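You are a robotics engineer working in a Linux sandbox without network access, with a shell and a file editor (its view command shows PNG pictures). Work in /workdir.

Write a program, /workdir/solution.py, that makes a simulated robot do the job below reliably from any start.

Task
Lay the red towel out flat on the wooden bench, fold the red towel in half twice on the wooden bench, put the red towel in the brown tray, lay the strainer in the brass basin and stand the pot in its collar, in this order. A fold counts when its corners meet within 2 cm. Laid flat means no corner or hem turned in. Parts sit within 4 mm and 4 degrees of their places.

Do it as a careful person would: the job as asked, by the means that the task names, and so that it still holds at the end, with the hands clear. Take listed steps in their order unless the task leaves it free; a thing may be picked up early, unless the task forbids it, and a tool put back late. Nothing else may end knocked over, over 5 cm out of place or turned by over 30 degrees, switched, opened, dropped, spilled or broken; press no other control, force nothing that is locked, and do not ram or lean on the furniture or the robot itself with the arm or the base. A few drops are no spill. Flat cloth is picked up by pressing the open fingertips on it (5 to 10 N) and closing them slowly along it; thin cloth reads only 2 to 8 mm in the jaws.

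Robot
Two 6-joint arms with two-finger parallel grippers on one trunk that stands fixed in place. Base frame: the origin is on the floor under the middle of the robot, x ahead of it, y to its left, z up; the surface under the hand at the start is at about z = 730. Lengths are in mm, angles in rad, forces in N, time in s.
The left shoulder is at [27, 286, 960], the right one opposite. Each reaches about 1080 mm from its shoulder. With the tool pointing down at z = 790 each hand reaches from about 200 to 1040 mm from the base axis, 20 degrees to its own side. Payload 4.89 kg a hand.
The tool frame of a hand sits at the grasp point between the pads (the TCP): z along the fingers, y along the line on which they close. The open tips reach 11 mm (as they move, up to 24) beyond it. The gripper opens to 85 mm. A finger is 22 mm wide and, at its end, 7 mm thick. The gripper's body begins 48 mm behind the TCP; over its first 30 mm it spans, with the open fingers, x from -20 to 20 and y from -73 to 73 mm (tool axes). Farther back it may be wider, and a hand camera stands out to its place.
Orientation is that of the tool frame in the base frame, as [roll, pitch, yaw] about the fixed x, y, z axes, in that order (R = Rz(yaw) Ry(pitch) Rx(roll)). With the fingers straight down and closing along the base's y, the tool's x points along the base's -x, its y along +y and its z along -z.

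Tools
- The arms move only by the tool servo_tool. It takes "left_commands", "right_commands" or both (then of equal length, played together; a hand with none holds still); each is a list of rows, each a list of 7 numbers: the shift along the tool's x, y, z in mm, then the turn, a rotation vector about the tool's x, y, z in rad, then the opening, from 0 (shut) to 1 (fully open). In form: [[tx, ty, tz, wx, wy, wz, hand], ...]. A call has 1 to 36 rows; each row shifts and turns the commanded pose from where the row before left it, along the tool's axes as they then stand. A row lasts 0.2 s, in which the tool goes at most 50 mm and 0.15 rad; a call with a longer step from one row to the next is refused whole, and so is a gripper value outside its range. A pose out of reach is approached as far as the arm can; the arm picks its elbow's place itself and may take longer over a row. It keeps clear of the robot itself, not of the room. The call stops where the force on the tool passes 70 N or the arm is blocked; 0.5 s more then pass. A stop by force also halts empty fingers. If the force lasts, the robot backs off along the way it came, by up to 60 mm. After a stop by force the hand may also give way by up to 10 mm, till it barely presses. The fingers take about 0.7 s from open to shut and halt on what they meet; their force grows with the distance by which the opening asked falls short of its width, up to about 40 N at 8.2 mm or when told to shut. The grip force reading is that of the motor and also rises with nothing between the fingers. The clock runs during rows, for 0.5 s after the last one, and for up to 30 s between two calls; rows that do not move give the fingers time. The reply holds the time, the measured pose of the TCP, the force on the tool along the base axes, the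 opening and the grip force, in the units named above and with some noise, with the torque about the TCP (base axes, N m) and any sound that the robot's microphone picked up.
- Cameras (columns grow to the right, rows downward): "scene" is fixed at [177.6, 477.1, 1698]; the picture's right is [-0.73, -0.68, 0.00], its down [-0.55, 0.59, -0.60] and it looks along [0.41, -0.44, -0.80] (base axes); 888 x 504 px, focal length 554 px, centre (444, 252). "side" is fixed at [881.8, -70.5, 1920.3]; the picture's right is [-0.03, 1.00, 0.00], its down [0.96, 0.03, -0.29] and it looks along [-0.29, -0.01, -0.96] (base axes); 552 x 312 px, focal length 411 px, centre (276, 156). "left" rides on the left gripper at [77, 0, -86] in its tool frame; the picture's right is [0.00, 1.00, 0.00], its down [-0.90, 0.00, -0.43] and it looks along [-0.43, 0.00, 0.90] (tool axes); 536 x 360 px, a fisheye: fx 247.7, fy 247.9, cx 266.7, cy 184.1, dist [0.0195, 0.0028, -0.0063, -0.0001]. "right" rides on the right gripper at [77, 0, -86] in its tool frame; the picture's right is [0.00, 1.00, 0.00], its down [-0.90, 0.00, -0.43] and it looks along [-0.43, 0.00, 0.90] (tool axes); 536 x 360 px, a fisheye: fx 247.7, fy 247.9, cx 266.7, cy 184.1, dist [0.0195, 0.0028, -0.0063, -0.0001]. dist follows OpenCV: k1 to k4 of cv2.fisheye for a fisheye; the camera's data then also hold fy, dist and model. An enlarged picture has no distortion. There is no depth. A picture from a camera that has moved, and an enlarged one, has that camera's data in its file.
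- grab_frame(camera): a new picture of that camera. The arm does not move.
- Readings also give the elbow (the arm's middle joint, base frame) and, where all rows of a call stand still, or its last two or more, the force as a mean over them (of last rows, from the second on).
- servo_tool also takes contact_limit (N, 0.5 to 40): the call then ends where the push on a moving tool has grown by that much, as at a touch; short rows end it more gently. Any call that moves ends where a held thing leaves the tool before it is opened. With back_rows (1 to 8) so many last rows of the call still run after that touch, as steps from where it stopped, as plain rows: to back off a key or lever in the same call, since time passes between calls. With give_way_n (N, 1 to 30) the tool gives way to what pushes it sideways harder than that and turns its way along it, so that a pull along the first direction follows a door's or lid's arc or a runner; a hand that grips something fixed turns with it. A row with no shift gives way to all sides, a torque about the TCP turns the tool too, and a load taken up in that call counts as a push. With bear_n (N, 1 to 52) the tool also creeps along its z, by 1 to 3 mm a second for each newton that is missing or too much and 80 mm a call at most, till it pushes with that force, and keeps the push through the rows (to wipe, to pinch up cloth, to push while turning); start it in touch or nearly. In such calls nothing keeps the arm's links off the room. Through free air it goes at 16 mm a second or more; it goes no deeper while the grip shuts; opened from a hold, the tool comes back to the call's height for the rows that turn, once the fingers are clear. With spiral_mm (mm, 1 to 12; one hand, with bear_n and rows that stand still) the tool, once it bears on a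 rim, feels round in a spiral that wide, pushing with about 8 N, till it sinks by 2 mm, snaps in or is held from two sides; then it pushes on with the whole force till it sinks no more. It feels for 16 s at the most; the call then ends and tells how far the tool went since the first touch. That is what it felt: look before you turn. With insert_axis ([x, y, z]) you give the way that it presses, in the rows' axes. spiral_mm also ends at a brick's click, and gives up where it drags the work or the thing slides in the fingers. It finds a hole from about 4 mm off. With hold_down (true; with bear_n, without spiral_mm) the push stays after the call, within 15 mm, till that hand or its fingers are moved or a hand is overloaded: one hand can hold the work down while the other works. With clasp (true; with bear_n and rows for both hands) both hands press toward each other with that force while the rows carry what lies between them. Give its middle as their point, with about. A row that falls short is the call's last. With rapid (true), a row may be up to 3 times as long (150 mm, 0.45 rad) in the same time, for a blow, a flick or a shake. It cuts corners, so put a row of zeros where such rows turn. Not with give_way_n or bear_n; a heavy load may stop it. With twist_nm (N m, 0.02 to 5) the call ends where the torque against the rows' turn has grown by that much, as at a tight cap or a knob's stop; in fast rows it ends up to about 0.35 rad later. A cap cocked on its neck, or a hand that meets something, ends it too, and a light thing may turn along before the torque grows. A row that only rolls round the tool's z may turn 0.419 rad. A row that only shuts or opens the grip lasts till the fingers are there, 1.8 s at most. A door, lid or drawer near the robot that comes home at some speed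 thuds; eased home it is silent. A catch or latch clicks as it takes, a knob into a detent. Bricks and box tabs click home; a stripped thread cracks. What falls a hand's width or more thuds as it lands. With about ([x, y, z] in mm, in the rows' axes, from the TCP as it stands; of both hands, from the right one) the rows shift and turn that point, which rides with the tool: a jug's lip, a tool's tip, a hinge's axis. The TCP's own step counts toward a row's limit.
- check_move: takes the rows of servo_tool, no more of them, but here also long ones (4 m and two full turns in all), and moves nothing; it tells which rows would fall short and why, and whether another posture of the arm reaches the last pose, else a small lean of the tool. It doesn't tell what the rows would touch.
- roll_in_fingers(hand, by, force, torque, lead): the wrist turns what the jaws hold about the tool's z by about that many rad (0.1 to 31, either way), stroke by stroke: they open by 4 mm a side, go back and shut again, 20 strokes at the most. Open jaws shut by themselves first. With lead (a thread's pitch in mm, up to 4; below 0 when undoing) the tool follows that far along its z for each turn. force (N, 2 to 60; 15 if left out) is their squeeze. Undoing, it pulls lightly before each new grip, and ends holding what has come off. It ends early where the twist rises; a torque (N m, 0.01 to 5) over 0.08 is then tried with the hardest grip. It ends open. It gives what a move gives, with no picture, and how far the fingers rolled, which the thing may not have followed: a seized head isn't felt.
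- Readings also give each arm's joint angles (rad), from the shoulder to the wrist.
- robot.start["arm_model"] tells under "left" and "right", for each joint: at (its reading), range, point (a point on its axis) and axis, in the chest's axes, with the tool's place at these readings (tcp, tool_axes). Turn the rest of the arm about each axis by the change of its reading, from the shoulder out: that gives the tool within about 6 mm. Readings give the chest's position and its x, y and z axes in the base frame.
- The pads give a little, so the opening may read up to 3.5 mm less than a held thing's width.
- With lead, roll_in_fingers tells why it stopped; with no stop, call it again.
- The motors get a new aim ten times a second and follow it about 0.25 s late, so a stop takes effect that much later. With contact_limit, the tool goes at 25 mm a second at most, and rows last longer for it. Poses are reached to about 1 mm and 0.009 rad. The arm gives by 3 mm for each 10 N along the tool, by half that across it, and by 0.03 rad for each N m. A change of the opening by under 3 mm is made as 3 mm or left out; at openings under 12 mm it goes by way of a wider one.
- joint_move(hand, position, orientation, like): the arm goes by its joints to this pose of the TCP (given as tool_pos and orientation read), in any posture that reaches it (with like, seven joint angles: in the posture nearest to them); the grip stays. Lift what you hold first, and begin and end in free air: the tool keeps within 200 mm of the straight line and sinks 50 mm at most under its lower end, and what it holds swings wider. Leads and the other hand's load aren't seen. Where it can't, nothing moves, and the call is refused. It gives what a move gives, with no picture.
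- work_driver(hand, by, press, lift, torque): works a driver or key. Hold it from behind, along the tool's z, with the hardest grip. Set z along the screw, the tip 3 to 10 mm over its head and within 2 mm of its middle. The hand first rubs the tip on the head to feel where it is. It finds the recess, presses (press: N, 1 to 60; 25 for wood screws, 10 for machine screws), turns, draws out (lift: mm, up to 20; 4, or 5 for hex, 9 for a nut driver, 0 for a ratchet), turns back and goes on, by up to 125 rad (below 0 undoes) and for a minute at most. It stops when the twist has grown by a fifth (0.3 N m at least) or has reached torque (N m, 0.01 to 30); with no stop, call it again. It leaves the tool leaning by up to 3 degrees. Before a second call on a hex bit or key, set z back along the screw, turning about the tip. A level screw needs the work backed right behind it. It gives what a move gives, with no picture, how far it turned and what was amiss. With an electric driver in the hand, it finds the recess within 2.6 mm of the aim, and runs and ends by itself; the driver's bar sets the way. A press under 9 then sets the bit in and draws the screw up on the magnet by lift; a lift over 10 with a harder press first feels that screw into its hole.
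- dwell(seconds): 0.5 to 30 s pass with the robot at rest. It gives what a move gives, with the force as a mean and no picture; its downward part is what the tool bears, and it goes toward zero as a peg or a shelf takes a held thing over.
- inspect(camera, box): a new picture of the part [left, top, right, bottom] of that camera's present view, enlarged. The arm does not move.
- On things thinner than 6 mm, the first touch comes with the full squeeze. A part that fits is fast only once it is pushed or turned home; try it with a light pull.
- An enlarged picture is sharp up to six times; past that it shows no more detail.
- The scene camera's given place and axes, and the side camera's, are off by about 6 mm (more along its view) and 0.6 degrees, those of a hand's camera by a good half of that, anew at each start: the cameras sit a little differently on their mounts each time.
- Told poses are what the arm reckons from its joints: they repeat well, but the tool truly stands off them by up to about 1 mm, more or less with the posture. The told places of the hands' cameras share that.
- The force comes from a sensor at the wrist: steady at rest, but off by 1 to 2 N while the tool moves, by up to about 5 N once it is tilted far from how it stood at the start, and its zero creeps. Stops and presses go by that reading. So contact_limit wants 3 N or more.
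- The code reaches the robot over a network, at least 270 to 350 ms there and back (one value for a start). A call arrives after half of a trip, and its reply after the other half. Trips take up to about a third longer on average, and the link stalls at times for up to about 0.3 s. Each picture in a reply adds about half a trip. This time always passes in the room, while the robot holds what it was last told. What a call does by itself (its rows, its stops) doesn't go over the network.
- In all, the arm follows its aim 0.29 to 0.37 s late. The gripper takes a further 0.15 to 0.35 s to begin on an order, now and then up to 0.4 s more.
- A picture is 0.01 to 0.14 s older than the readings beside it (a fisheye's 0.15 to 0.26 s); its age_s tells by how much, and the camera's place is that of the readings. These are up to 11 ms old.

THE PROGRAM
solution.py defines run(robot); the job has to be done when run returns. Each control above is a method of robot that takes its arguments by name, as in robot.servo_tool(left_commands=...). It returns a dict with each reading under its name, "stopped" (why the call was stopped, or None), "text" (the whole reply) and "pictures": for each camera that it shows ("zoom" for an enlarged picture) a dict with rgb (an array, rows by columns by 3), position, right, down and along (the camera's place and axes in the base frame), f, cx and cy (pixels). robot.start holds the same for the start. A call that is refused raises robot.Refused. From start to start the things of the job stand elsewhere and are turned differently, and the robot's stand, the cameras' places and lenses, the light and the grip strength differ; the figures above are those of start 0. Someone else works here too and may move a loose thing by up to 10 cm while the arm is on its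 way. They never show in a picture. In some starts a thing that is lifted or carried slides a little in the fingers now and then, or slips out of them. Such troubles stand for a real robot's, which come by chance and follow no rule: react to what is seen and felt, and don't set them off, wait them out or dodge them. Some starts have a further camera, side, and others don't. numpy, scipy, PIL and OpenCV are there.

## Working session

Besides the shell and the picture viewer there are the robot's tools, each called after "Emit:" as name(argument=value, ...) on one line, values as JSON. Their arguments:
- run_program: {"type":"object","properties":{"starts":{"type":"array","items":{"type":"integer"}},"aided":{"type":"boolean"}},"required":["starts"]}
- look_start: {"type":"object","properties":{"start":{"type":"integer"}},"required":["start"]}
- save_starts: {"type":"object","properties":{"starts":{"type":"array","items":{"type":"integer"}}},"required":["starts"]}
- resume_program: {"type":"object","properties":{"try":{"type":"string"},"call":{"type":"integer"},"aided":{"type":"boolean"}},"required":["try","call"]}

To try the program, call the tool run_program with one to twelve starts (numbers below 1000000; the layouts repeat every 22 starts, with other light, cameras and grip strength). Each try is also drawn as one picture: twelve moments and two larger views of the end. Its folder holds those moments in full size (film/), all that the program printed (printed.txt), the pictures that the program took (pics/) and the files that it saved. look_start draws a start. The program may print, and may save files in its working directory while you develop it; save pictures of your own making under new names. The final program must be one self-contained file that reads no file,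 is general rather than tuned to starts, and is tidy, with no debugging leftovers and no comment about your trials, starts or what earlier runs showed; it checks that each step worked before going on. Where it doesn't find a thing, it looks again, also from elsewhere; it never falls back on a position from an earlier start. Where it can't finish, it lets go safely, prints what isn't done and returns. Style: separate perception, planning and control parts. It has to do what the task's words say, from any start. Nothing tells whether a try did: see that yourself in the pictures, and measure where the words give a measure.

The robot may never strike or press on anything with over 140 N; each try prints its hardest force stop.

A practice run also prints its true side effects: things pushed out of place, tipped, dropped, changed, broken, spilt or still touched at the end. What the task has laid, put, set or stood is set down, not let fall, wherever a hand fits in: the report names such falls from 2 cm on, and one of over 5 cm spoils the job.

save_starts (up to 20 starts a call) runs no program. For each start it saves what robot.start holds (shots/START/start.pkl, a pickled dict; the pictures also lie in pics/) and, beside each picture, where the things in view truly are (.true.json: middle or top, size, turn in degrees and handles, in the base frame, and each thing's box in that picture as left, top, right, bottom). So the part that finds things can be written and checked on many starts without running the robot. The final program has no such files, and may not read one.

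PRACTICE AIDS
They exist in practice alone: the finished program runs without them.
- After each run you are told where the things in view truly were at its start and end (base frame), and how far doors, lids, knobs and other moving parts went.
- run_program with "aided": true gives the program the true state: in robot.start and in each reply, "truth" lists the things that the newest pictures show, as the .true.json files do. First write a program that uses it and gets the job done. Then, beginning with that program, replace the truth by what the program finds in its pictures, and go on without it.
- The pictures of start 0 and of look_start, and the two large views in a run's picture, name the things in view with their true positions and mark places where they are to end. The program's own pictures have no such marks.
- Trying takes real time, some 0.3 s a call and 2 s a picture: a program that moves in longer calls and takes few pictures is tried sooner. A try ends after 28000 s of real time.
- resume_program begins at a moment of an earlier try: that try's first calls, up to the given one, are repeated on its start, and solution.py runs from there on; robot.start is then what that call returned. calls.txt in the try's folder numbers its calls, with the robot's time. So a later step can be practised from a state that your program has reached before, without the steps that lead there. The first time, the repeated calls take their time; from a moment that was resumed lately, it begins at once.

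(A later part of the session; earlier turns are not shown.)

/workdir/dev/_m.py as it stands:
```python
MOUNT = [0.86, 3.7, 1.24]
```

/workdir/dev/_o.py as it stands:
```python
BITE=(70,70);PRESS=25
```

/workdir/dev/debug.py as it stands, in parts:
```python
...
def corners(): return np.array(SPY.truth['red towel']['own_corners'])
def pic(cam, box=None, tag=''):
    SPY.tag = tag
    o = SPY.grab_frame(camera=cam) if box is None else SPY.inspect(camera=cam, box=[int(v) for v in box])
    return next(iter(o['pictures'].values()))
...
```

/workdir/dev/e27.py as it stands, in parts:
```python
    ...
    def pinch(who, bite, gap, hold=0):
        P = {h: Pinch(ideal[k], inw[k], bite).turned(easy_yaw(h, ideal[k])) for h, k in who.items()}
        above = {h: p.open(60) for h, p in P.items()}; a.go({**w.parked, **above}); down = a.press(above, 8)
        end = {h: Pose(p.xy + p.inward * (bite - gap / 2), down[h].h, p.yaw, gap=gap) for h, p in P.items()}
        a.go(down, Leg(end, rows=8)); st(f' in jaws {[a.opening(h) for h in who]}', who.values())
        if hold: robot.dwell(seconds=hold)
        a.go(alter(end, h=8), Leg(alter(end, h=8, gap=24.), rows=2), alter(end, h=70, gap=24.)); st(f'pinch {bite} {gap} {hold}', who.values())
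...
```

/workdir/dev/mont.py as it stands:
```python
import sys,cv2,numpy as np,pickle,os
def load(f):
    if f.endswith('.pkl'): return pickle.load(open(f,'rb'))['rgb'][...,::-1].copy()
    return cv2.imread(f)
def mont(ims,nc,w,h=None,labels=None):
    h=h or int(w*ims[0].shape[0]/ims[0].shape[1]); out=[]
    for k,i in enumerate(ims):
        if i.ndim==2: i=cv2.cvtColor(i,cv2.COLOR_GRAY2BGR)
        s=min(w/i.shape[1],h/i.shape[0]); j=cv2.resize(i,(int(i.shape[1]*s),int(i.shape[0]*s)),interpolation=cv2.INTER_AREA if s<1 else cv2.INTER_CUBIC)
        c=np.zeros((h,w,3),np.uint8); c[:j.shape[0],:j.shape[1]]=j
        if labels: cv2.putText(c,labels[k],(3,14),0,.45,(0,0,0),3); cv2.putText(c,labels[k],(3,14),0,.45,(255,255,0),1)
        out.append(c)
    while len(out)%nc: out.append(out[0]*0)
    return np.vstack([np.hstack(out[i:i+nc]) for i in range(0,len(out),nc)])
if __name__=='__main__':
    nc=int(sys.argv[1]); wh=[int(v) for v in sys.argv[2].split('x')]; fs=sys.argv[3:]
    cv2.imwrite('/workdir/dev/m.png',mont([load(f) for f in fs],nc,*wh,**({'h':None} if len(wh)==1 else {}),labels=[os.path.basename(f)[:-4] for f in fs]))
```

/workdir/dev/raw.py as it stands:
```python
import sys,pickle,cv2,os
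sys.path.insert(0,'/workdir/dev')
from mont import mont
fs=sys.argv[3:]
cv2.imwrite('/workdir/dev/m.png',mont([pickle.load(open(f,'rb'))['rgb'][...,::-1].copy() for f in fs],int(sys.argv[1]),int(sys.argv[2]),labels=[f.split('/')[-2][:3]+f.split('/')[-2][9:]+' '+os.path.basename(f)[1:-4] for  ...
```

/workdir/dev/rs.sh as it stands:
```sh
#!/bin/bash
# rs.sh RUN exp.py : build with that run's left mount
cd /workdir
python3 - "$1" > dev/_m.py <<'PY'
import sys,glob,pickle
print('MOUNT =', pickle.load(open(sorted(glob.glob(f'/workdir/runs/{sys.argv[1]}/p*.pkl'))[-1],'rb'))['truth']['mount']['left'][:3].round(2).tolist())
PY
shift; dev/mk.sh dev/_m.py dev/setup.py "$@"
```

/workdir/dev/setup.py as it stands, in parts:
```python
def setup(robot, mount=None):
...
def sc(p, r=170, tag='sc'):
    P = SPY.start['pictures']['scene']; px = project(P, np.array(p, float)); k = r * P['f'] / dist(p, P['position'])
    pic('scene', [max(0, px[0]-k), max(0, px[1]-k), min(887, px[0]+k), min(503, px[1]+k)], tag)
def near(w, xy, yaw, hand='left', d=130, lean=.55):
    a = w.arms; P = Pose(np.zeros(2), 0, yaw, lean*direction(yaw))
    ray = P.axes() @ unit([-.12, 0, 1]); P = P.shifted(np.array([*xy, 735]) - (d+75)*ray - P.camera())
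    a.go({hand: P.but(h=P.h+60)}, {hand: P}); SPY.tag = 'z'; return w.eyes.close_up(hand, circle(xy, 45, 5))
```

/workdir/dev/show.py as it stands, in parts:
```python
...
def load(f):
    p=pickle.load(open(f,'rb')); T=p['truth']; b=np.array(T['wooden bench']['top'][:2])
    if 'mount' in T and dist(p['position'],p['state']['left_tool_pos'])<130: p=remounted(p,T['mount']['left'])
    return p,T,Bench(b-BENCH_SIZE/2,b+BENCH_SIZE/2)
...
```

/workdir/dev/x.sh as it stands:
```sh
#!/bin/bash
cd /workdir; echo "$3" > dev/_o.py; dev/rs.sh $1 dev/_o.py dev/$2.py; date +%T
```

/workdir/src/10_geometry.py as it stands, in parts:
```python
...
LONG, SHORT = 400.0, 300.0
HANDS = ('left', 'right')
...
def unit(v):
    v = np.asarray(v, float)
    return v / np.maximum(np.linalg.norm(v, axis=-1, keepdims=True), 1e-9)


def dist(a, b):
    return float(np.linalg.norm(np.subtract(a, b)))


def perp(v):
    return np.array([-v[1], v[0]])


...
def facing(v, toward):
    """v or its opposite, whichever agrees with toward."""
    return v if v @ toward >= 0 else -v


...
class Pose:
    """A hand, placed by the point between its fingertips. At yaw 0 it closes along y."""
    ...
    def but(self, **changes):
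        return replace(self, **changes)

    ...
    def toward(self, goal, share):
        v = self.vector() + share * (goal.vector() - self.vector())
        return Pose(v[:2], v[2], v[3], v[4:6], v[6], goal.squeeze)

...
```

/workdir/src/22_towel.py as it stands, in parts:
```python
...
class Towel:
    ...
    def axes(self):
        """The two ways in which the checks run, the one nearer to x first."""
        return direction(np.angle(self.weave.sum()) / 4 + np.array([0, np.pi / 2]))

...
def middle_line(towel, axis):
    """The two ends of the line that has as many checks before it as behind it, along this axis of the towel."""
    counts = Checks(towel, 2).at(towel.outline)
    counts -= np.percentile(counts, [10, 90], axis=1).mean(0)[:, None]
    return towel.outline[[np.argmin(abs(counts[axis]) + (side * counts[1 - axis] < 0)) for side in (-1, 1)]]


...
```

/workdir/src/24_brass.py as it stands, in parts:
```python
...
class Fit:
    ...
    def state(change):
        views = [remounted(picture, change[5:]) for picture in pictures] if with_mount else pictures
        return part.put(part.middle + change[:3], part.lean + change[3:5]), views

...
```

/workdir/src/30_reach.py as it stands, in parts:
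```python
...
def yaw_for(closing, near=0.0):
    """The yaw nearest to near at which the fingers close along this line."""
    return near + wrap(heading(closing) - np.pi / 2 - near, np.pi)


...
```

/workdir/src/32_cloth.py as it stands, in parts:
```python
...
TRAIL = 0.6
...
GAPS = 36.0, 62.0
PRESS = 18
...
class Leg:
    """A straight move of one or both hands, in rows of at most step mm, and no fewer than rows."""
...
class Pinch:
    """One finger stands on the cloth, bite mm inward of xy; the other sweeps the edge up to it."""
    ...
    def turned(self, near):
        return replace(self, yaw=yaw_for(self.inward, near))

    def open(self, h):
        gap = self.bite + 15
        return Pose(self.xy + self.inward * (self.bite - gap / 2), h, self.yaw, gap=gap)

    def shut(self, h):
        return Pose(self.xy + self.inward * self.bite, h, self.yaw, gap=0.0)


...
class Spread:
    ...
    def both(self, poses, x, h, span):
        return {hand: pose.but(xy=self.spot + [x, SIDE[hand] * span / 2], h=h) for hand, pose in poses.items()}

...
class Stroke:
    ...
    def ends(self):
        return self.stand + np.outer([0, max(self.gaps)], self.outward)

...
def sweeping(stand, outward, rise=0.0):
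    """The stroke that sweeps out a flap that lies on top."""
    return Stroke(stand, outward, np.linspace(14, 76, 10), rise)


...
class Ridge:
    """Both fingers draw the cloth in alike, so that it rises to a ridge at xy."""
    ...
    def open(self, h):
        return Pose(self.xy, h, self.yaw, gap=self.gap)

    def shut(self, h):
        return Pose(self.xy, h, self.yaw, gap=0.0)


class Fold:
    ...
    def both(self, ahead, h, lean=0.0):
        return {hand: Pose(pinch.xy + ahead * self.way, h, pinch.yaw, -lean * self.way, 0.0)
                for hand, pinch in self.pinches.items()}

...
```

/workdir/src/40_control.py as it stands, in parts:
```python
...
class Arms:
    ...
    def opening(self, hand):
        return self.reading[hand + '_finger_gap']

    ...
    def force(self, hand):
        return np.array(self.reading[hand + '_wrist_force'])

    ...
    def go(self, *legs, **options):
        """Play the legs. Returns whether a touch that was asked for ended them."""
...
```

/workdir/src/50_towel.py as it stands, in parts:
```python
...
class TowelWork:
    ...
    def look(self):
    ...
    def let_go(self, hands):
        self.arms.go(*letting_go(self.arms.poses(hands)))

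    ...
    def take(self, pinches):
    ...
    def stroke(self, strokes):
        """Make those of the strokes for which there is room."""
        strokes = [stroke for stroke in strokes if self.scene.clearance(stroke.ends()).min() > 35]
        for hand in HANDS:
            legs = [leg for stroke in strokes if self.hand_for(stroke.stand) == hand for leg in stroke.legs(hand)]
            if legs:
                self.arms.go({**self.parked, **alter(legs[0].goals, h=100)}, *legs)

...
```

```bash
cd /workdir && cp -r src src_bak3 && cat > dev/e46.py <<'EOF'
def rel(): K = corners(); return (K - [0, 0, 730]).astype(int).tolist()
class Fold1(Fold):
    def legs(self):
        drop, low = (SHORT - GAPS[0]) / 2, 10
        hem = -drop / 2 - 15
        return [Leg(self.both(0, drop + 40), step=20), Leg(self.both(hem - 125, drop + 30), step=25),
                Leg(self.both(hem - 90, drop + 3, 0.1), step=12), Leg(self.both(hem, drop - 30, 0.4), step=18),
                Leg(self.both(hem + drop - 20, low + 8, TRAIL), step=16), Leg(self.both(hem + drop, low, TRAIL), step=10)]
def run(robot):
    w = setup(robot, MOUNT); a = w.arms; t = w.look(); print('flat', rel())
    plan = Fold1(middle_line(t, 0), ('right', 'left'), 1); plan.way = WAY * plan.way
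    w.take(plan.pinches); print([a.opening(h) for h in HANDS]); L = plan.legs(); a.go(L[0]); sc([*t.middle, 800], 260); a.go(*L[1:]); w.let_go(HANDS)
    t = w.look(); print('f1', rel(), SPY.truth['red towel']['top_z']); sc([*t.middle, 740], 260)
EOF
dev/x.sh 037_start129 e46 "WAY=1"
```

```text
10:15:06
```

Emit:
resume_program(try="037_start129", call=112, aided=true)

```text
start 129: the program ran to its end; ended at 465 s after 15 calls; force stops 0; side effects: none; picture: runs/075_start129/film.png
truly, at the start (base frame, mm): red towel middle [622.0, 61.0, 751.0], its own corners [[717.0, 0.0, 731.0], [591.0, 72.0, 732.0], [570.0, -6.0, 731.0], [693.0, 124.0, 731.0]], 21% lying open; wooden bench top [678.0, -370.0, 730.0], turned 90.0 degrees; towel tray top [391.0, -663.0, 735.0], turned -91.0 degrees; brass basin middle [657.0, -512.0, 755.0], turned 160.0 degrees; brass strainer middle [628.0, -723.0, 744.0], turned -90.0 degrees; brass water pot middle [787.0, -681.0, 783.0], turned 135.0 degrees; brown tray middle [391.0, -663.0, 741.0], turned -91.0 degrees; reed mat middle [678.0, -635.0, 732.0], turned -90.0 degrees
truly, at the end (base frame, mm): red towel middle [557.0, 10.0, 732.0], its own corners [[482.0, -188.0, 748.0], [503.0, 209.0, 753.0], [503.0, 216.0, 739.0], [483.0, -191.0, 737.0]], 51% lying open; wooden bench top [678.0, -370.0, 730.0], turned 90.0 degrees; towel tray top [391.0, -663.0, 735.0], turned -91.0 degrees; brass basin middle [657.0, -512.0, 755.0], turned 160.0 degrees; brass strainer middle [628.0, -723.0, 744.0], turned -90.0 degrees; brass water pot middle [787.0, -681.0, 783.0], turned 135.0 degrees; reed mat middle [678.0, -635.0, 732.0], turned -90.0 degrees; brown tray middle [391.0, -663.0, 741.0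], turned -91.0 degrees
flat [[418, -188, 3], [431, 212, 20], [721, 205, 1], [704, -199, 6]]
[2.5, 2.5]
f1 [[482, -188, 18], [503, 209, 23], [503, 216, 9], [483, -191, 7]] 753.0
```

```bash
cd /workdir && python3 dev/raw.py 2 500 runs/075*/p*.pkl; tail -2 runs/075*/calls.txt
```

```text
126 463.3 s inspect
127 464.5 s inspect
```

View /workdir/dev/m.png

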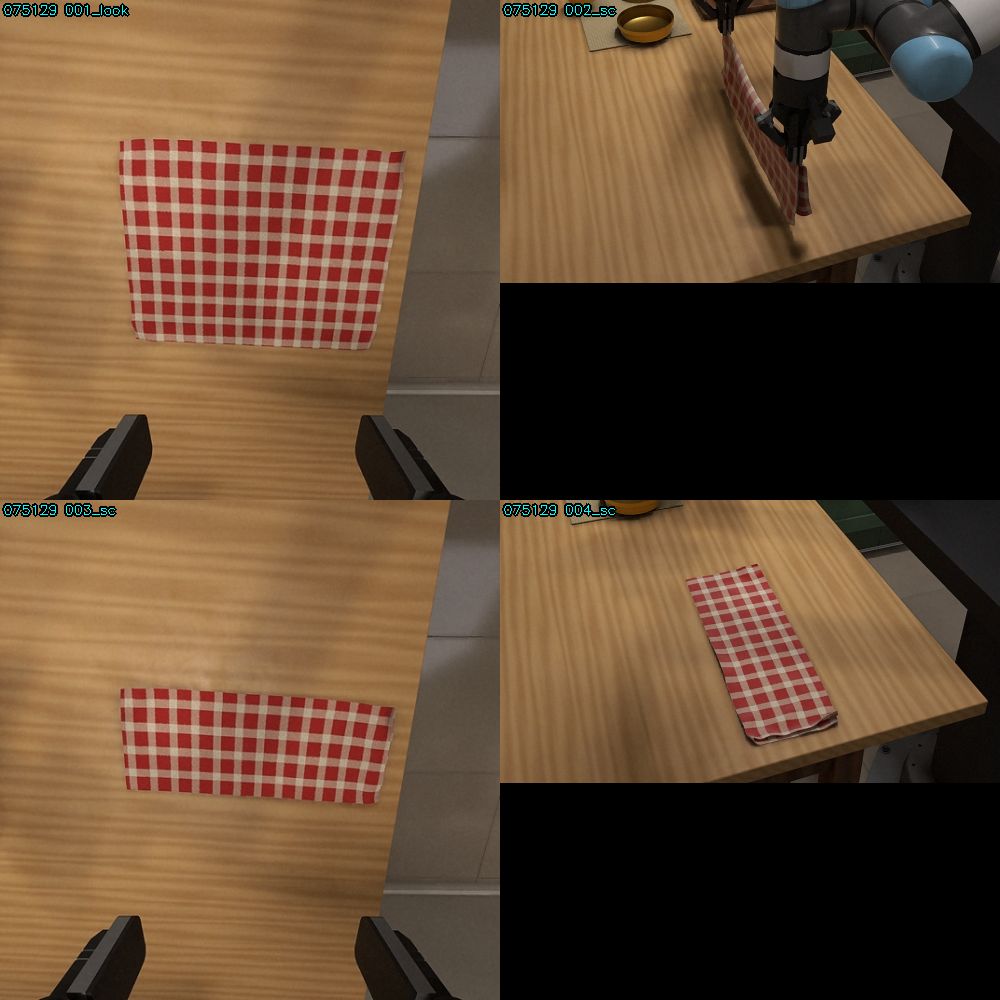

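```bash
cd /workdir && cat > dev/pr.py <<'EOF'
def spread_(): K = corners(); return [(K[:, i] - (K[2, i] if i < 2 else 730)).astype(int).tolist() for i in range(3)] + [round(max(dist(a[:n], b[:n]) for a, b in combinations(K, 2))) for n in (2, 3)]
def say(tag, hand='left'): print(tag, corners()[2, :2], *spread_(), SPY.truth['red towel']['top_z'], SPY.state[hand + '_finger_gap'])
def zoom(tag, hand='left', box=(117, 70, 417, 290)): pic(hand, box, tag); say(tag, hand)
def scn(tag, c, r=200, z=760, hand='left'): sc([*c, z], r, tag); say(tag, hand)
EOF
cat > dev/e47.py <<'EOF'
class Carry:
    def __init__(self, start, goal, hem, hem2):
        way = self.way = unit(goal - start)
        self.pinch = Pinch(start, facing(perp(hem), way), BITE).turned(0.0)
        back = facing(perp(hem2), way)
        self.end = Pose(goal - (BITE - OVER) * back, 15, yaw_for(back, self.pinch.yaw), -TRAIL * back, 0.0)
    def pose(self, share):
        start, end = self.pinch.shut(0), self.end
        pose = start.toward(end, 0.3 - 0.3 * np.cos(np.pi * share) + 0.4 * share)
        return pose.but(h=pose.h + 0.42 * dist(start.xy, end.xy) * np.sin(np.pi * share), lean=end.lean * max(0, 2 * share - 1))
    def legs(self, count=14): return [Leg({'left': self.pose((k + 1) / count)}) for k in range(count)]
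def run(robot):
    w = setup(robot, MOUNT); a = w.arms; t = w.look(); C = t.corners(); E = C[0] + S * (C[1] - C[0]); H = unit(C[1] - C[0]); plan = Carry(*E, *H)
    w.take({'left': plan.pinch}); scn('took', E[0], 120); L = plan.legs(); a.go(*L[:7]); scn('mid', t.middle, 160, 800); a.go(*L[7:]); c = t.middle + [0, 100]; zoom('end'); w.let_go(['left']); 
    a.go(w.parked); scn('open', c, 130); near(w, C[0, 1], -.6, 'left', lean=.9); w.look()
EOF
sed -i 's#dev/_o.py dev/$2.py#dev/_o.py dev/pr.py dev/$2.py#' dev/x.sh; dev/x.sh 037_start129 e47 "BITE=60;PRESS=25;S=.5;OVER=0"
```

```text
10:17:02
```

Emit:
resume_program(try="075_start129", call=127, aided=true)

```text
start 129: the program ran to its end; ended at 496 s after 20 calls; force stops 0; side effects: none; picture: runs/076_start129/film.png
truly, at the start (base frame, mm): red towel middle [622.0, 61.0, 751.0], its own corners [[717.0, 0.0, 731.0], [591.0, 72.0, 732.0], [570.0, -6.0, 731.0], [693.0, 124.0, 731.0]], 21% lying open; wooden bench top [678.0, -370.0, 730.0], turned 90.0 degrees; towel tray top [391.0, -663.0, 735.0], turned -91.0 degrees; brass basin middle [657.0, -512.0, 755.0], turned 160.0 degrees; brass strainer middle [628.0, -723.0, 744.0], turned -90.0 degrees; brass water pot middle [787.0, -681.0, 783.0], turned 135.0 degrees; brown tray middle [391.0, -663.0, 741.0], turned -91.0 degrees; reed mat middle [678.0, -635.0, 732.0], turned -90.0 degrees
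truly, at the end (base frame, mm): red towel middle [564.0, 117.0, 735.0], its own corners [[504.0, 187.0, 760.0], [500.0, 210.0, 741.0], [503.0, 208.0, 738.0], [517.0, 180.0, 753.0]], 24% lying open; wooden bench top [678.0, -370.0, 730.0], turned 90.0 degrees; towel tray top [391.0, -663.0, 735.0], turned -91.0 degrees; brass basin middle [657.0, -512.0, 755.0], turned 160.0 degrees; brass strainer middle [628.0, -723.0, 744.0], turned -90.0 degrees; brass water pot middle [787.0, -681.0, 783.0], turned 135.0 degrees; reed mat middle [678.0, -635.0, 732.0], turned -90.0 degrees; brown tray middle [391.0, -663.0, 741.0], turned -91.0 degrees
took [503. 207.] [3, 0, 0, 6] [-383, -8, 0, -367] [20, 23, 9, 9] 383 383 766.0 4.0
mid [503. 207.] [10, 0, 0, 14] [-236, -8, 0, -218] [146, 23, 9, 134] 236 273 892.0 3.6
end [503. 207.] [8, 0, 0, 16] [-67, -9, 0, -61] [34, 24, 9, 24] 67 72 772.0 3.6
open [503. 208.] [1, -3, 0, 14] [-21, 2, 0, -28] [30, 11, 8, 23] 34 37 760.0 85.1
```

```bash
cd /workdir && python3 dev/raw.py 3 420 runs/076*/p00[2-7]*.pkl
```

```text
(no output)
```

View /workdir/dev/m.png

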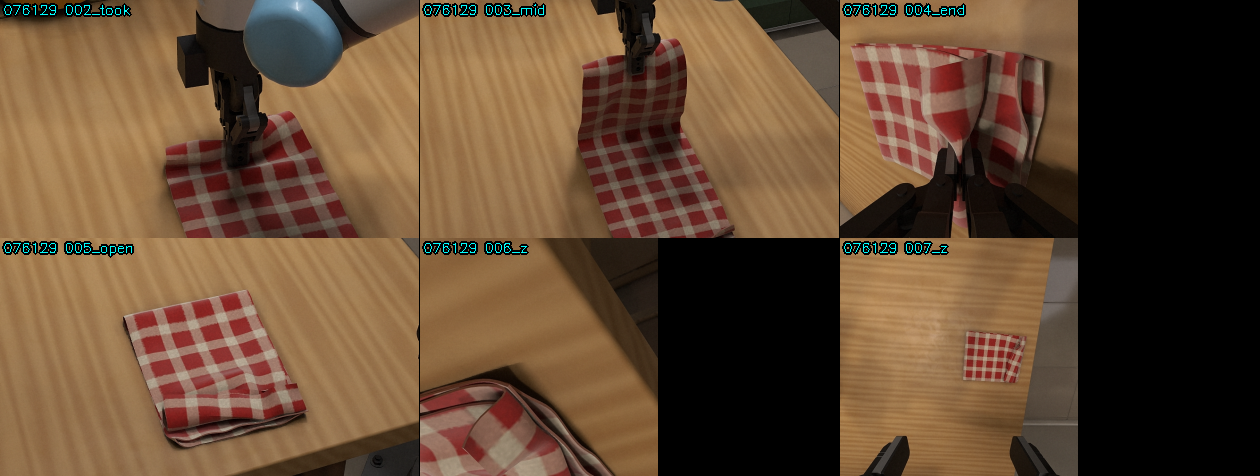

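```bash
cd /workdir && python3 - <<'EOF'
s=open('dev/e47.py').read()
s=s[:s.index('def run')]+'''def run(robot):
    w = setup(robot, MOUNT); a = w.arms; t = w.look(); C = t.corners(); E = C[0] + S * (C[1] - C[0]); H = unit(C[1] - C[0]); plan = Carry(*E, *H)
    w.take({'left': plan.pinch}); scn('took', E[0], 120); L = plan.legs(); a.go(*L[:7]); scn('mid', t.middle, 160, 800); a.go(*L[7:]); c = t.middle + [0, 100]; zoom('end'); w.let_go(['left']); 
    a.go(w.parked); scn('open', c, 130)
    w.stroke([sweeping(C[0, 1] + s * H[1] - 66 * plan.way, plan.way, 0.05) for s in SW]); a.go(w.parked); scn('swept', c, 130)
    near(w, C[0, 1], -.6, 'left', lean=.9); w.look()
'''
open('dev/e47.py','w').write(s)
EOF
dev/x.sh 037_start129 e47 "BITE=42;PRESS=25;S=.72;OVER=0;SW=(110,25)"
```

```text
10:20:21
```

Emit:
resume_program(try="075_start129", call=127, aided=true)

```text
start 129: the program ran to its end; ended at 512 s after 24 calls; force stops 0; side effects: none; picture: runs/077_start129/film.png
truly, at the start (base frame, mm): red towel middle [622.0, 61.0, 751.0], its own corners [[717.0, 0.0, 731.0], [591.0, 72.0, 732.0], [570.0, -6.0, 731.0], [693.0, 124.0, 731.0]], 21% lying open; wooden bench top [678.0, -370.0, 730.0], turned 90.0 degrees; towel tray top [391.0, -663.0, 735.0], turned -91.0 degrees; brass basin middle [657.0, -512.0, 755.0], turned 160.0 degrees; brass strainer middle [628.0, -723.0, 744.0], turned -90.0 degrees; brass water pot middle [787.0, -681.0, 783.0], turned 135.0 degrees; brown tray middle [391.0, -663.0, 741.0], turned -91.0 degrees; reed mat middle [678.0, -635.0, 732.0], turned -90.0 degrees
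truly, at the end (base frame, mm): red towel middle [574.0, 145.0, 735.0], its own corners [[546.0, 260.0, 735.0], [503.0, 235.0, 750.0], [505.0, 237.0, 738.0], [530.0, 243.0, 747.0]], 26% lying open; wooden bench top [678.0, -370.0, 730.0], turned 90.0 degrees; towel tray top [391.0, -663.0, 735.0], turned -91.0 degrees; brass basin middle [657.0, -512.0, 755.0], turned 160.0 degrees; brass strainer middle [628.0, -723.0, 744.0], turned -90.0 degrees; brass water pot middle [787.0, -681.0, 783.0], turned 135.0 degrees; reed mat middle [678.0, -635.0, 732.0], turned -90.0 degrees; brown tray middle [391.0, -663.0, 741.0], turned -91.0 degrees
took [504. 209.] [-6, 0, 0, -4] [-401, -8, 0, -401] [13, 23, 9, 4] 401 401 755.0 4.4
mid [505. 209.] [25, -1, 0, 40] [-226, -9, 0, -227] [107, 24, 9, 103] 230 249 899.0 4.4
end [503. 209.] [44, 0, 0, 43] [9, -5, 0, -43] [29, 22, 9, 30] 61 64 765.0 4.0
open [503. 209.] [45, 0, 0, 38] [15, -5, 0, -38] [25, 22, 9, 26] 54 56 764.0 85.1
swept [505. 237.] [41, -2, 0, 25] [23, -2, 0, 6] [5, 20, 8, 17] 50 52 764.0 85.1
```

```bash
cd /workdir && dev/x.sh 037_start129 e47 "BITE=42;PRESS=25;S=.5;OVER=0;SW=(75,25)"
```

```text
10:22:34
```

Emit:
resume_program(try="075_start129", call=127, aided=true)

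```text
start 129: the program ran to its end; ended at 512 s after 24 calls; force stops 0; side effects: none; picture: runs/078_start129/film.png
truly, at the start (base frame, mm): red towel middle [622.0, 61.0, 751.0], its own corners [[717.0, 0.0, 731.0], [591.0, 72.0, 732.0], [570.0, -6.0, 731.0], [693.0, 124.0, 731.0]], 21% lying open; wooden bench top [678.0, -370.0, 730.0], turned 90.0 degrees; towel tray top [391.0, -663.0, 735.0], turned -91.0 degrees; brass basin middle [657.0, -512.0, 755.0], turned 160.0 degrees; brass strainer middle [628.0, -723.0, 744.0], turned -90.0 degrees; brass water pot middle [787.0, -681.0, 783.0], turned 135.0 degrees; brown tray middle [391.0, -663.0, 741.0], turned -91.0 degrees; reed mat middle [678.0, -635.0, 732.0], turned -90.0 degrees
truly, at the end (base frame, mm): red towel middle [556.0, 185.0, 726.0], its own corners [[421.0, 258.0, 718.0], [501.0, 229.0, 734.0], [504.0, 226.0, 732.0], [514.0, 270.0, 620.0]], 26% lying open; wooden bench top [678.0, -370.0, 730.0], turned 90.0 degrees; towel tray top [391.0, -663.0, 735.0], turned -91.0 degrees; brass basin middle [657.0, -512.0, 755.0], turned 160.0 degrees; brass strainer middle [628.0, -723.0, 744.0], turned -90.0 degrees; brass water pot middle [787.0, -681.0, 783.0], turned 135.0 degrees; reed mat middle [678.0, -635.0, 732.0], turned -90.0 degrees; brown tray middle [391.0, -663.0, 741.0], turned -91.0 degrees
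took [503. 207.] [-3, 0, 0, -2] [-398, -8, 0, -400] [8, 23, 9, 1] 400 400 757.0 4.0
mid [503. 207.] [28, 0, 0, 24] [-243, -8, 0, -238] [138, 23, 9, 132] 245 277 901.0 4.0
end [503. 208.] [5, -4, 0, 11] [-29, 0, 0, -44] [21, 14, 8, 12] 46 47 777.0 3.6
open [503. 208.] [12, -3, 0, 15] [26, 3, 0, 2] [10, 11, 7, 22] 29 29 759.0 85.1
swept [504. 226.] [-83, -3, 0, 10] [32, 3, 0, 38] [-12, 4, 2, -110] 93 135 756.0 85.1
```

```bash
cd /workdir && python3 dev/raw.py 4 360 runs/07[78]*/p00[2356]*.pkl
```

```text
(no output)
```

View /workdir/dev/m.png

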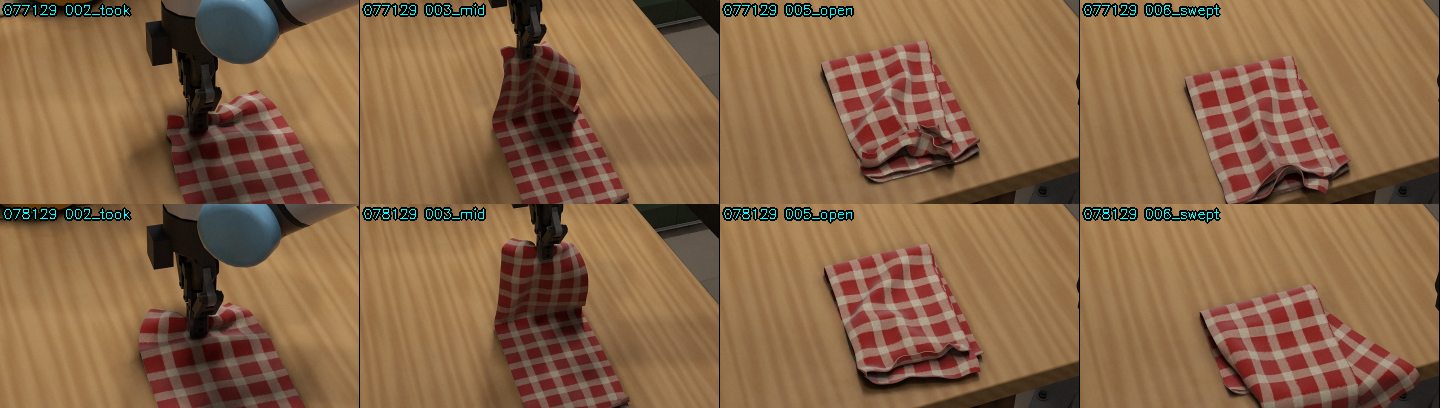

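```bash
cd /workdir && cat > dev/e48.py <<'EOF'
def run(robot):
    w = setup(robot, MOUNT); a = w.arms; t = w.look(); ends = middle_line(t, 1); along = unit(ends[1] - ends[0]); way = facing(perp(along), np.array([0, -1.]))
    c = ends[0] + S * along + OFF * way; H = 'right'; pin = Ridge(c, yaw_for(way, 0), GAP)
    P = lambda ahead, h, lean=0: {H: Pose(c + ahead * way, h, pin.yaw, -lean * way, 0.0)}
    w.take({H: pin}); scn('took', c, 120, hand=H); drop = (412 - GAP) / 2; hem = -drop / 2 - 15
    a.go(Leg(P(0, drop + 40), step=20)); scn('hang', c, 150, 850, H)
    a.go(Leg(P(hem - 125, drop + 30), step=25), Leg(P(hem - 90, drop + 3, .3), step=12), Leg(P(hem, drop - 30, .6), step=18), Leg(P(hem + drop - 20, 22, .6), step=16), Leg(P(hem + drop, 14, .6), step=10))
    w.let_go([H]); a.go(w.parked); scn('laid', c, 140, hand=H); near(w, corners()[2, :2], -.6, 'left', lean=.9)
EOF
dev/x.sh 037_start129 e48 "GAP=70;PRESS=25;S=68;OFF=0"
```

```text
10:25:46
```

Emit:
resume_program(try="075_start129", call=127, aided=true)

```text
start 129: the program ran to its end; ended at 510 s after 17 calls; force stops 0; side effects: none; picture: runs/079_start129/film.png
truly, at the start (base frame, mm): red towel middle [622.0, 61.0, 751.0], its own corners [[717.0, 0.0, 731.0], [591.0, 72.0, 732.0], [570.0, -6.0, 731.0], [693.0, 124.0, 731.0]], 21% lying open; wooden bench top [678.0, -370.0, 730.0], turned 90.0 degrees; towel tray top [391.0, -663.0, 735.0], turned -91.0 degrees; brass basin middle [657.0, -512.0, 755.0], turned 160.0 degrees; brass strainer middle [628.0, -723.0, 744.0], turned -90.0 degrees; brass water pot middle [787.0, -681.0, 783.0], turned 135.0 degrees; brown tray middle [391.0, -663.0, 741.0], turned -91.0 degrees; reed mat middle [678.0, -635.0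, 732.0], turned -90.0 degrees
truly, at the end (base frame, mm): red towel middle [558.0, 16.0, 735.0], its own corners [[484.0, 109.0, 731.0], [513.0, 104.0, 775.0], [507.0, 94.0, 751.0], [500.0, 115.0, 740.0]], 27% lying open; wooden bench top [678.0, -370.0, 730.0], turned 90.0 degrees; towel tray top [391.0, -663.0, 735.0], turned -91.0 degrees; brass basin middle [657.0, -512.0, 755.0], turned 160.0 degrees; brass strainer middle [628.0, -723.0, 744.0], turned -90.0 degrees; brass water pot middle [787.0, -681.0, 783.0], turned 135.0 degrees; reed mat middle [678.0, -635.0, 732.0], turned -90.0 degrees; brown tray middle [391.0, -663.0, 741.0], turned -91.0 degrees
took [503. 187.] [-18, -1, 0, -17] [-342, -7, 0, -345] [18, 23, 9, 6] 345 345 768.0 4.0
hang [494.  24.] [-8, 0, 0, 2] [-32, 19, 0, -22] [41, 40, 36, 34] 52 52 968.0 4.0
laid [507.  94.] [-23, 6, 0, -7] [15, 10, 0, 21] [1, 45, 21, 10] 29 53 775.0 84.7
```

```bash
cd /workdir && dev/x.sh 037_start129 e48 "GAP=84;PRESS=18;S=62;OFF=3"
```

```text
10:28:31
```

Emit:
resume_program(try="075_start129", call=127, aided=true)

```text
start 129: the program ran to its end; ended at 506 s after 17 calls; force stops 0; side effects: none; picture: runs/080_start129/film.png
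truly, at the start (base frame, mm): red towel middle [622.0, 61.0, 751.0], its own corners [[717.0, 0.0, 731.0], [591.0, 72.0, 732.0], [570.0, -6.0, 731.0], [693.0, 124.0, 731.0]], 21% lying open; wooden bench top [678.0, -370.0, 730.0], turned 90.0 degrees; towel tray top [391.0, -663.0, 735.0], turned -91.0 degrees; brass basin middle [657.0, -512.0, 755.0], turned 160.0 degrees; brass strainer middle [628.0, -723.0, 744.0], turned -90.0 degrees; brass water pot middle [787.0, -681.0, 783.0], turned 135.0 degrees; brown tray middle [391.0, -663.0, 741.0], turned -91.0 degrees; reed mat middle [678.0, -635.0, 732.0], turned -90.0 degrees
truly, at the end (base frame, mm): red towel middle [552.0, 16.0, 734.0], its own corners [[469.0, 96.0, 731.0], [495.0, 109.0, 760.0], [495.0, 117.0, 748.0], [501.0, 115.0, 741.0]], 27% lying open; wooden bench top [678.0, -370.0, 730.0], turned 90.0 degrees; towel tray top [391.0, -663.0, 735.0], turned -91.0 degrees; brass basin middle [657.0, -512.0, 755.0], turned 160.0 degrees; brass strainer middle [628.0, -723.0, 744.0], turned -90.0 degrees; brass water pot middle [787.0, -681.0, 783.0], turned 135.0 degrees; reed mat middle [678.0, -635.0, 732.0], turned -90.0 degrees; brown tray middle [391.0, -663.0, 741.0], turned -91.0 degrees
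took [500. 185.] [-18, 0, 0, -17] [-335, -7, 0, -341] [16, 23, 9, 6] 341 341 765.0 7.2
hang [489.  33.] [-7, -2, 0, 2] [-25, 11, 0, -18] [41, 37, 32, 26] 36 37 963.0 4.0
laid [495. 117.] [-26, 0, 0, 6] [-21, -8, 0, -2] [1, 30, 18, 11] 37 41 760.0 84.7
```

```bash
cd /workdir && python3 dev/raw.py 4 360 runs/0{79,80}*/p00[2345]*.pkl
```

```text
(no output)
```

View /workdir/dev/m.png

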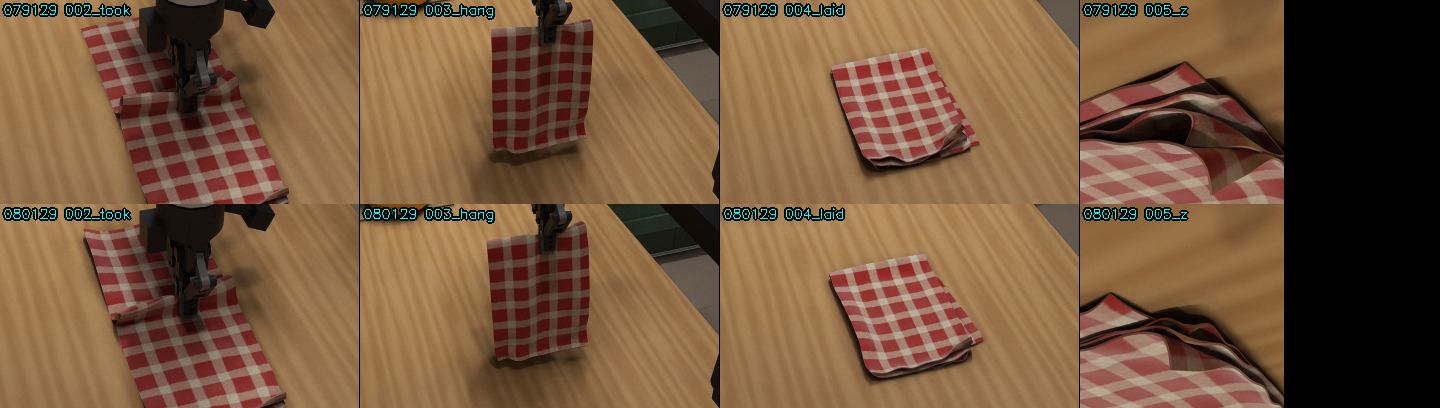

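```bash
cd /workdir && tail -1 runs/080*/calls.txt && cat > dev/e49.py <<'EOF'
def regrip(w, t, bite, lean, press):
    a = w.arms; H = 'right'; C = t.corners(); inward = facing(perp(unit(C[1, 0] - C[0, 0])), np.array([0, 1.])); mid = C[:, 0].mean(0)
    near_ = t.outline[abs((t.outline - mid) @ perp(inward)) < 12]; sp = mid + inward * ((near_ - mid) @ inward).min()
    yaw = yaw_for(inward, 0); gap = (bite + 14) / np.cos(lean)
    def at(g, h): return {H: Pose(sp + inward * (bite - g / 2 * np.cos(lean)), h + (g / 2 + 7) * np.sin(lean), yaw, lean * inward, g)}
    a.go({**w.parked, **at(gap, 80)}); f0 = a.force(H)[2]; a.go(Leg(at(gap, 12), step=30), Leg(at(gap, .5), step=6))
    h = a.pose(H).h - at(gap, 0)[H].h + 0.3 * (a.force(H)[2] - f0 - press); a.go(at(gap, h)); zoom('down', H, (187, 120, 347, 240))
    a.go(Leg(at(0, h), rows=10), at(0, h)); zoom('shut', H, (187, 120, 347, 240))
    p = at(0, 0)[H]; a.go(Leg({H: p.but(h=25)}, step=10), Leg({H: p.but(xy=p.xy - 40 * inward, h=50, lean=.9 * inward)}, step=15), Leg({H: p.but(xy=p.xy - 90 * inward, h=50, lean=.9 * inward)}, step=15)); zoom('drag', H, (187, 120, 347, 240))
    a.go(Leg({H: p.but(xy=p.xy - 110 * inward, h=12, lean=.6 * inward)}, step=15)); w.let_go([H]); c = t.middle - 110 * inward; w.spot = c; t = w.look(); say(f'== {bite} {lean} {press}', H); return t
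def run(robot):
    w = setup(robot, MOUNT); t = w.look(); say('start')
    for v in VARS: t = regrip(w, t, *v)
EOF
dev/x.sh 037_start129 e49 "VARS=[(24,.5,6),(24,.25,10),(22,0.0,12)]"
```

```text
144 505.4 s inspect
10:31:19
```

Emit:
resume_program(try="080_start129", call=144, aided=true)

```text
start 129: the program ran to its end; ended at 586 s after 41 calls; force stops 0; side effects: none; picture: runs/081_start129/film.png
truly, at the start (base frame, mm): red towel middle [622.0, 61.0, 751.0], its own corners [[717.0, 0.0, 731.0], [591.0, 72.0, 732.0], [570.0, -6.0, 731.0], [693.0, 124.0, 731.0]], 21% lying open; wooden bench top [678.0, -370.0, 730.0], turned 90.0 degrees; towel tray top [391.0, -663.0, 735.0], turned -91.0 degrees; brass basin middle [657.0, -512.0, 755.0], turned 160.0 degrees; brass strainer middle [628.0, -723.0, 744.0], turned -90.0 degrees; brass water pot middle [787.0, -681.0, 783.0], turned 135.0 degrees; brown tray middle [391.0, -663.0, 741.0], turned -91.0 degrees; reed mat middle [678.0, -635.0, 732.0], turned -90.0 degrees
truly, at the end (base frame, mm): red towel middle [554.0, -291.0, 734.0], its own corners [[471.0, -208.0, 731.0], [496.0, -200.0, 758.0], [498.0, -191.0, 749.0], [503.0, -191.0, 741.0]], 27% lying open; wooden bench top [678.0, -370.0, 730.0], turned 90.0 degrees; towel tray top [391.0, -663.0, 735.0], turned -91.0 degrees; brass basin middle [657.0, -512.0, 755.0], turned 160.0 degrees; brass strainer middle [628.0, -723.0, 744.0], turned -90.0 degrees; brass water pot middle [787.0, -681.0, 783.0], turned 135.0 degrees; reed mat middle [678.0, -635.0, 732.0], turned -90.0 degrees; brown tray middle [391.0, -663.0, 741.0], turned -91.0 degrees
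start [495. 117.] [-26, 0, 0, 6] [-21, -8, 0, -2] [1, 30, 18, 11] 37 41 760.0 85.1
down [495. 117.] [-26, 0, 0, 6] [-21, -8, 0, -2] [1, 30, 18, 11] 37 41 760.0 43.1
shut [495. 121.] [-26, 1, 0, 6] [-22, -9, 0, -3] [1, 30, 18, 11] 37 42 760.0 4.0
drag [494.  22.] [-26, -1, 0, 6] [-20, -9, 0, -1] [1, 29, 19, 11] 37 39 788.0 3.2
== 24 0.5 6 [494.  13.] [-26, -1, 0, 6] [-19, -9, 0, 0] [1, 29, 19, 11] 37 39 759.0 85.1
down [494.  13.] [-26, -1, 0, 6] [-19, -9, 0, 0] [1, 29, 19, 11] 37 39 759.0 39.5
shut [495.  13.] [-27, -2, 0, 5] [-18, -8, 0, 0] [1, 29, 20, 11] 37 39 759.0 4.0
drag [497. -79.] [-27, -2, 0, 5] [-19, -9, 0, 0] [1, 29, 19, 11] 37 39 785.0 3.6
== 24 0.25 10 [498. -89.] [-26, -1, 0, 6] [-18, -9, 0, 0] [1, 29, 19, 11] 37 39 759.0 85.1
down [498. -89.] [-26, -1, 0, 6] [-18, -9, 0, 0] [1, 29, 19, 11] 37 39 759.0 36.5
shut [499. -92.] [-28, -3, 0, 5] [-18, -8, 0, 1] [1, 28, 20, 11] 38 39 758.0 4.0
drag [ 497. -181.] [-27, -2, 0, 5] [-18, -9, 0, 0] [1, 28, 19, 11] 37 38 783.0 3.6
== 22 0.0 12 [ 498. -191.] [-27, -2, 0, 5] [-17, -9, 0, 0] [1, 28, 19, 11] 36 38 758.0 85.1
```

```bash
cd /workdir && python3 dev/raw.py 3 360 runs/081*/p0{02,03,04,06,07,08,10,11,12}*.pkl
```

```text
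(no output)
```

View /workdir/dev/m.png

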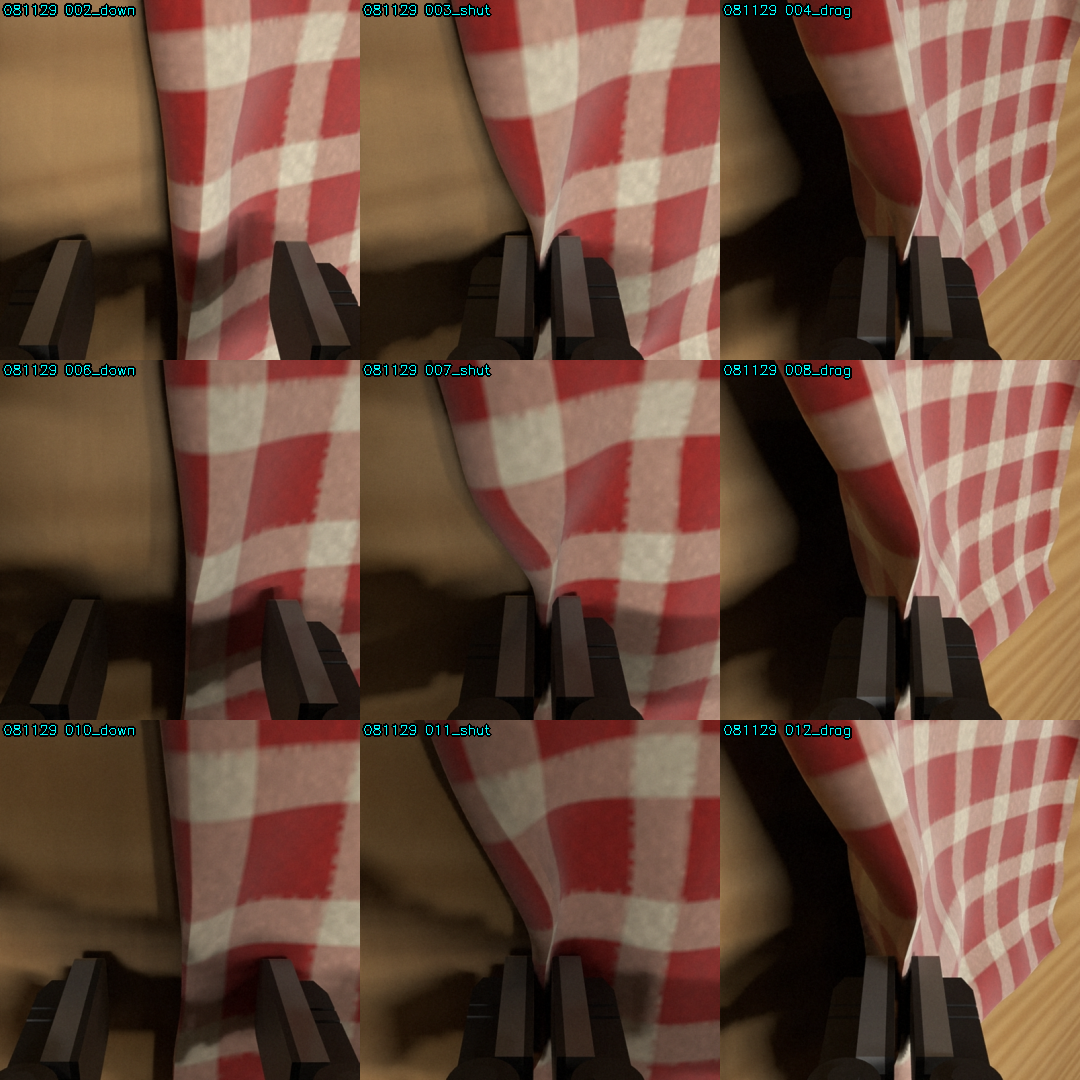

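```bash
cd /workdir && python3 - <<'EOF'
import json,glob
o=[]
for d in sorted(glob.glob('shots/*'),key=lambda s:int(s.split('/')[1]))[:22]:
    for f in glob.glob(d+'/pics/*scene*.true.json'):
        T=json.load(open(f)); T=T if isinstance(T,list) else T.get('things',T)
        o+=[t['yaw'] for t in T if t['name']=='brown tray']
print(o)
EOF
cat > dev/e50.py <<'EOF'
def run(robot):
    w = setup(robot, MOUNT); t = w.look(); say('start'); bite, lean, press = 24, .15, 10
    a = w.arms; H = 'right'; C = t.corners(); inward = facing(perp(unit(C[1, 0] - C[0, 0])), np.array([0, 1.])); sp = C[:, 0].mean(0)
    pin = Pinch(sp, inward, 23).turned(0); global PRESS; PRESS = 12; w.take({H: pin}); tr = w.scene.tray; up = tr.axes()[1]
    def P(y, h, lean=.9): return {H: Pose(tr.xy + y * up, h, tr.yaw, lean * up, 0.0)}
    a.go(Leg({H: pin.shut(25)}, step=10), Leg(P(400, 40), step=20), Leg(P(190, 70), step=20)); scn('rim', tr.xy + [0, 150], 250, hand=H)
    a.go(Leg(P(60, 70), step=15)); scn('over', tr.xy + [0, 100], 200, hand=H)
    a.go(Leg(P(-70, 60), step=15)); scn('over', tr.xy, 200, hand=H)
    a.go(Leg(P(-100, 19, .5), step=10)); w.let_go([H]); a.go(w.parked); scn('end', tr.xy, 160, hand=H); w.at_tray = True; w.look()
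EOF
dev/x.sh 037_start129 e50 ""
```

```text
[-88.0, -96.0, -85.0, -92.0, -92.0, -87.0, -89.0, -91.0, -91.0, -92.0, -88.0, -90.0, -93.0, -89.0, -93.0, -87.0, -88.0, -88.0, -92.0, -91.0, -87.0, -87.0]
10:38:24
```

Emit:
resume_program(try="080_start129", call=144, aided=true)

```text
start 129: the program ran to its end; ended at 546 s after 20 calls; force stops 0; side effects: none; picture: runs/082_start129/film.png
truly, at the start (base frame, mm): red towel middle [622.0, 61.0, 751.0], its own corners [[717.0, 0.0, 731.0], [591.0, 72.0, 732.0], [570.0, -6.0, 731.0], [693.0, 124.0, 731.0]], 21% lying open; wooden bench top [678.0, -370.0, 730.0], turned 90.0 degrees; towel tray top [391.0, -663.0, 735.0], turned -91.0 degrees; brass basin middle [657.0, -512.0, 755.0], turned 160.0 degrees; brass strainer middle [628.0, -723.0, 744.0], turned -90.0 degrees; brass water pot middle [787.0, -681.0, 783.0], turned 135.0 degrees; brown tray middle [391.0, -663.0, 741.0], turned -91.0 degrees; reed mat middle [678.0, -635.0, 732.0], turned -90.0 degrees
truly, at the end (base frame, mm): red towel middle [395.0, -670.0, 739.0], its own corners [[318.0, -575.0, 736.0], [343.0, -583.0, 763.0], [346.0, -570.0, 755.0], [353.0, -568.0, 747.0]], 27% lying open; wooden bench top [678.0, -370.0, 730.0], turned 90.0 degrees; towel tray top [391.0, -663.0, 735.0], turned -91.0 degrees; brass basin middle [657.0, -512.0, 755.0], turned 160.0 degrees; brass strainer middle [628.0, -723.0, 744.0], turned -90.0 degrees; brass water pot middle [787.0, -681.0, 783.0], turned 135.0 degrees; brown tray middle [391.0, -663.0, 741.0], turned -91.0 degrees
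start [495. 117.] [-26, 0, 0, 6] [-21, -8, 0, -2] [1, 30, 18, 11] 37 41 760.0 85.1
rim [ 355. -302.] [-28, -2, 0, 6] [-17, -9, 0, -1] [1, 29, 19, 11] 38 39 810.0 3.6
over [ 351. -422.] [-27, -3, 0, 6] [-13, -8, 0, 0] [1, 27, 19, 12] 35 37 810.0 3.6
over [ 344. -555.] [-28, -2, 0, 7] [-5, -12, 0, 3] [6, 33, 25, 17] 36 38 799.0 3.6
end [ 346. -570.] [-28, -3, 0, 7] [-5, -13, 0, 2] [6, 33, 25, 17] 36 38 763.0 85.1
```

```bash
cd /workdir && python3 dev/raw.py 3 360 runs/082*/p00[2-7]*.pkl
```

```text
(no output)
```

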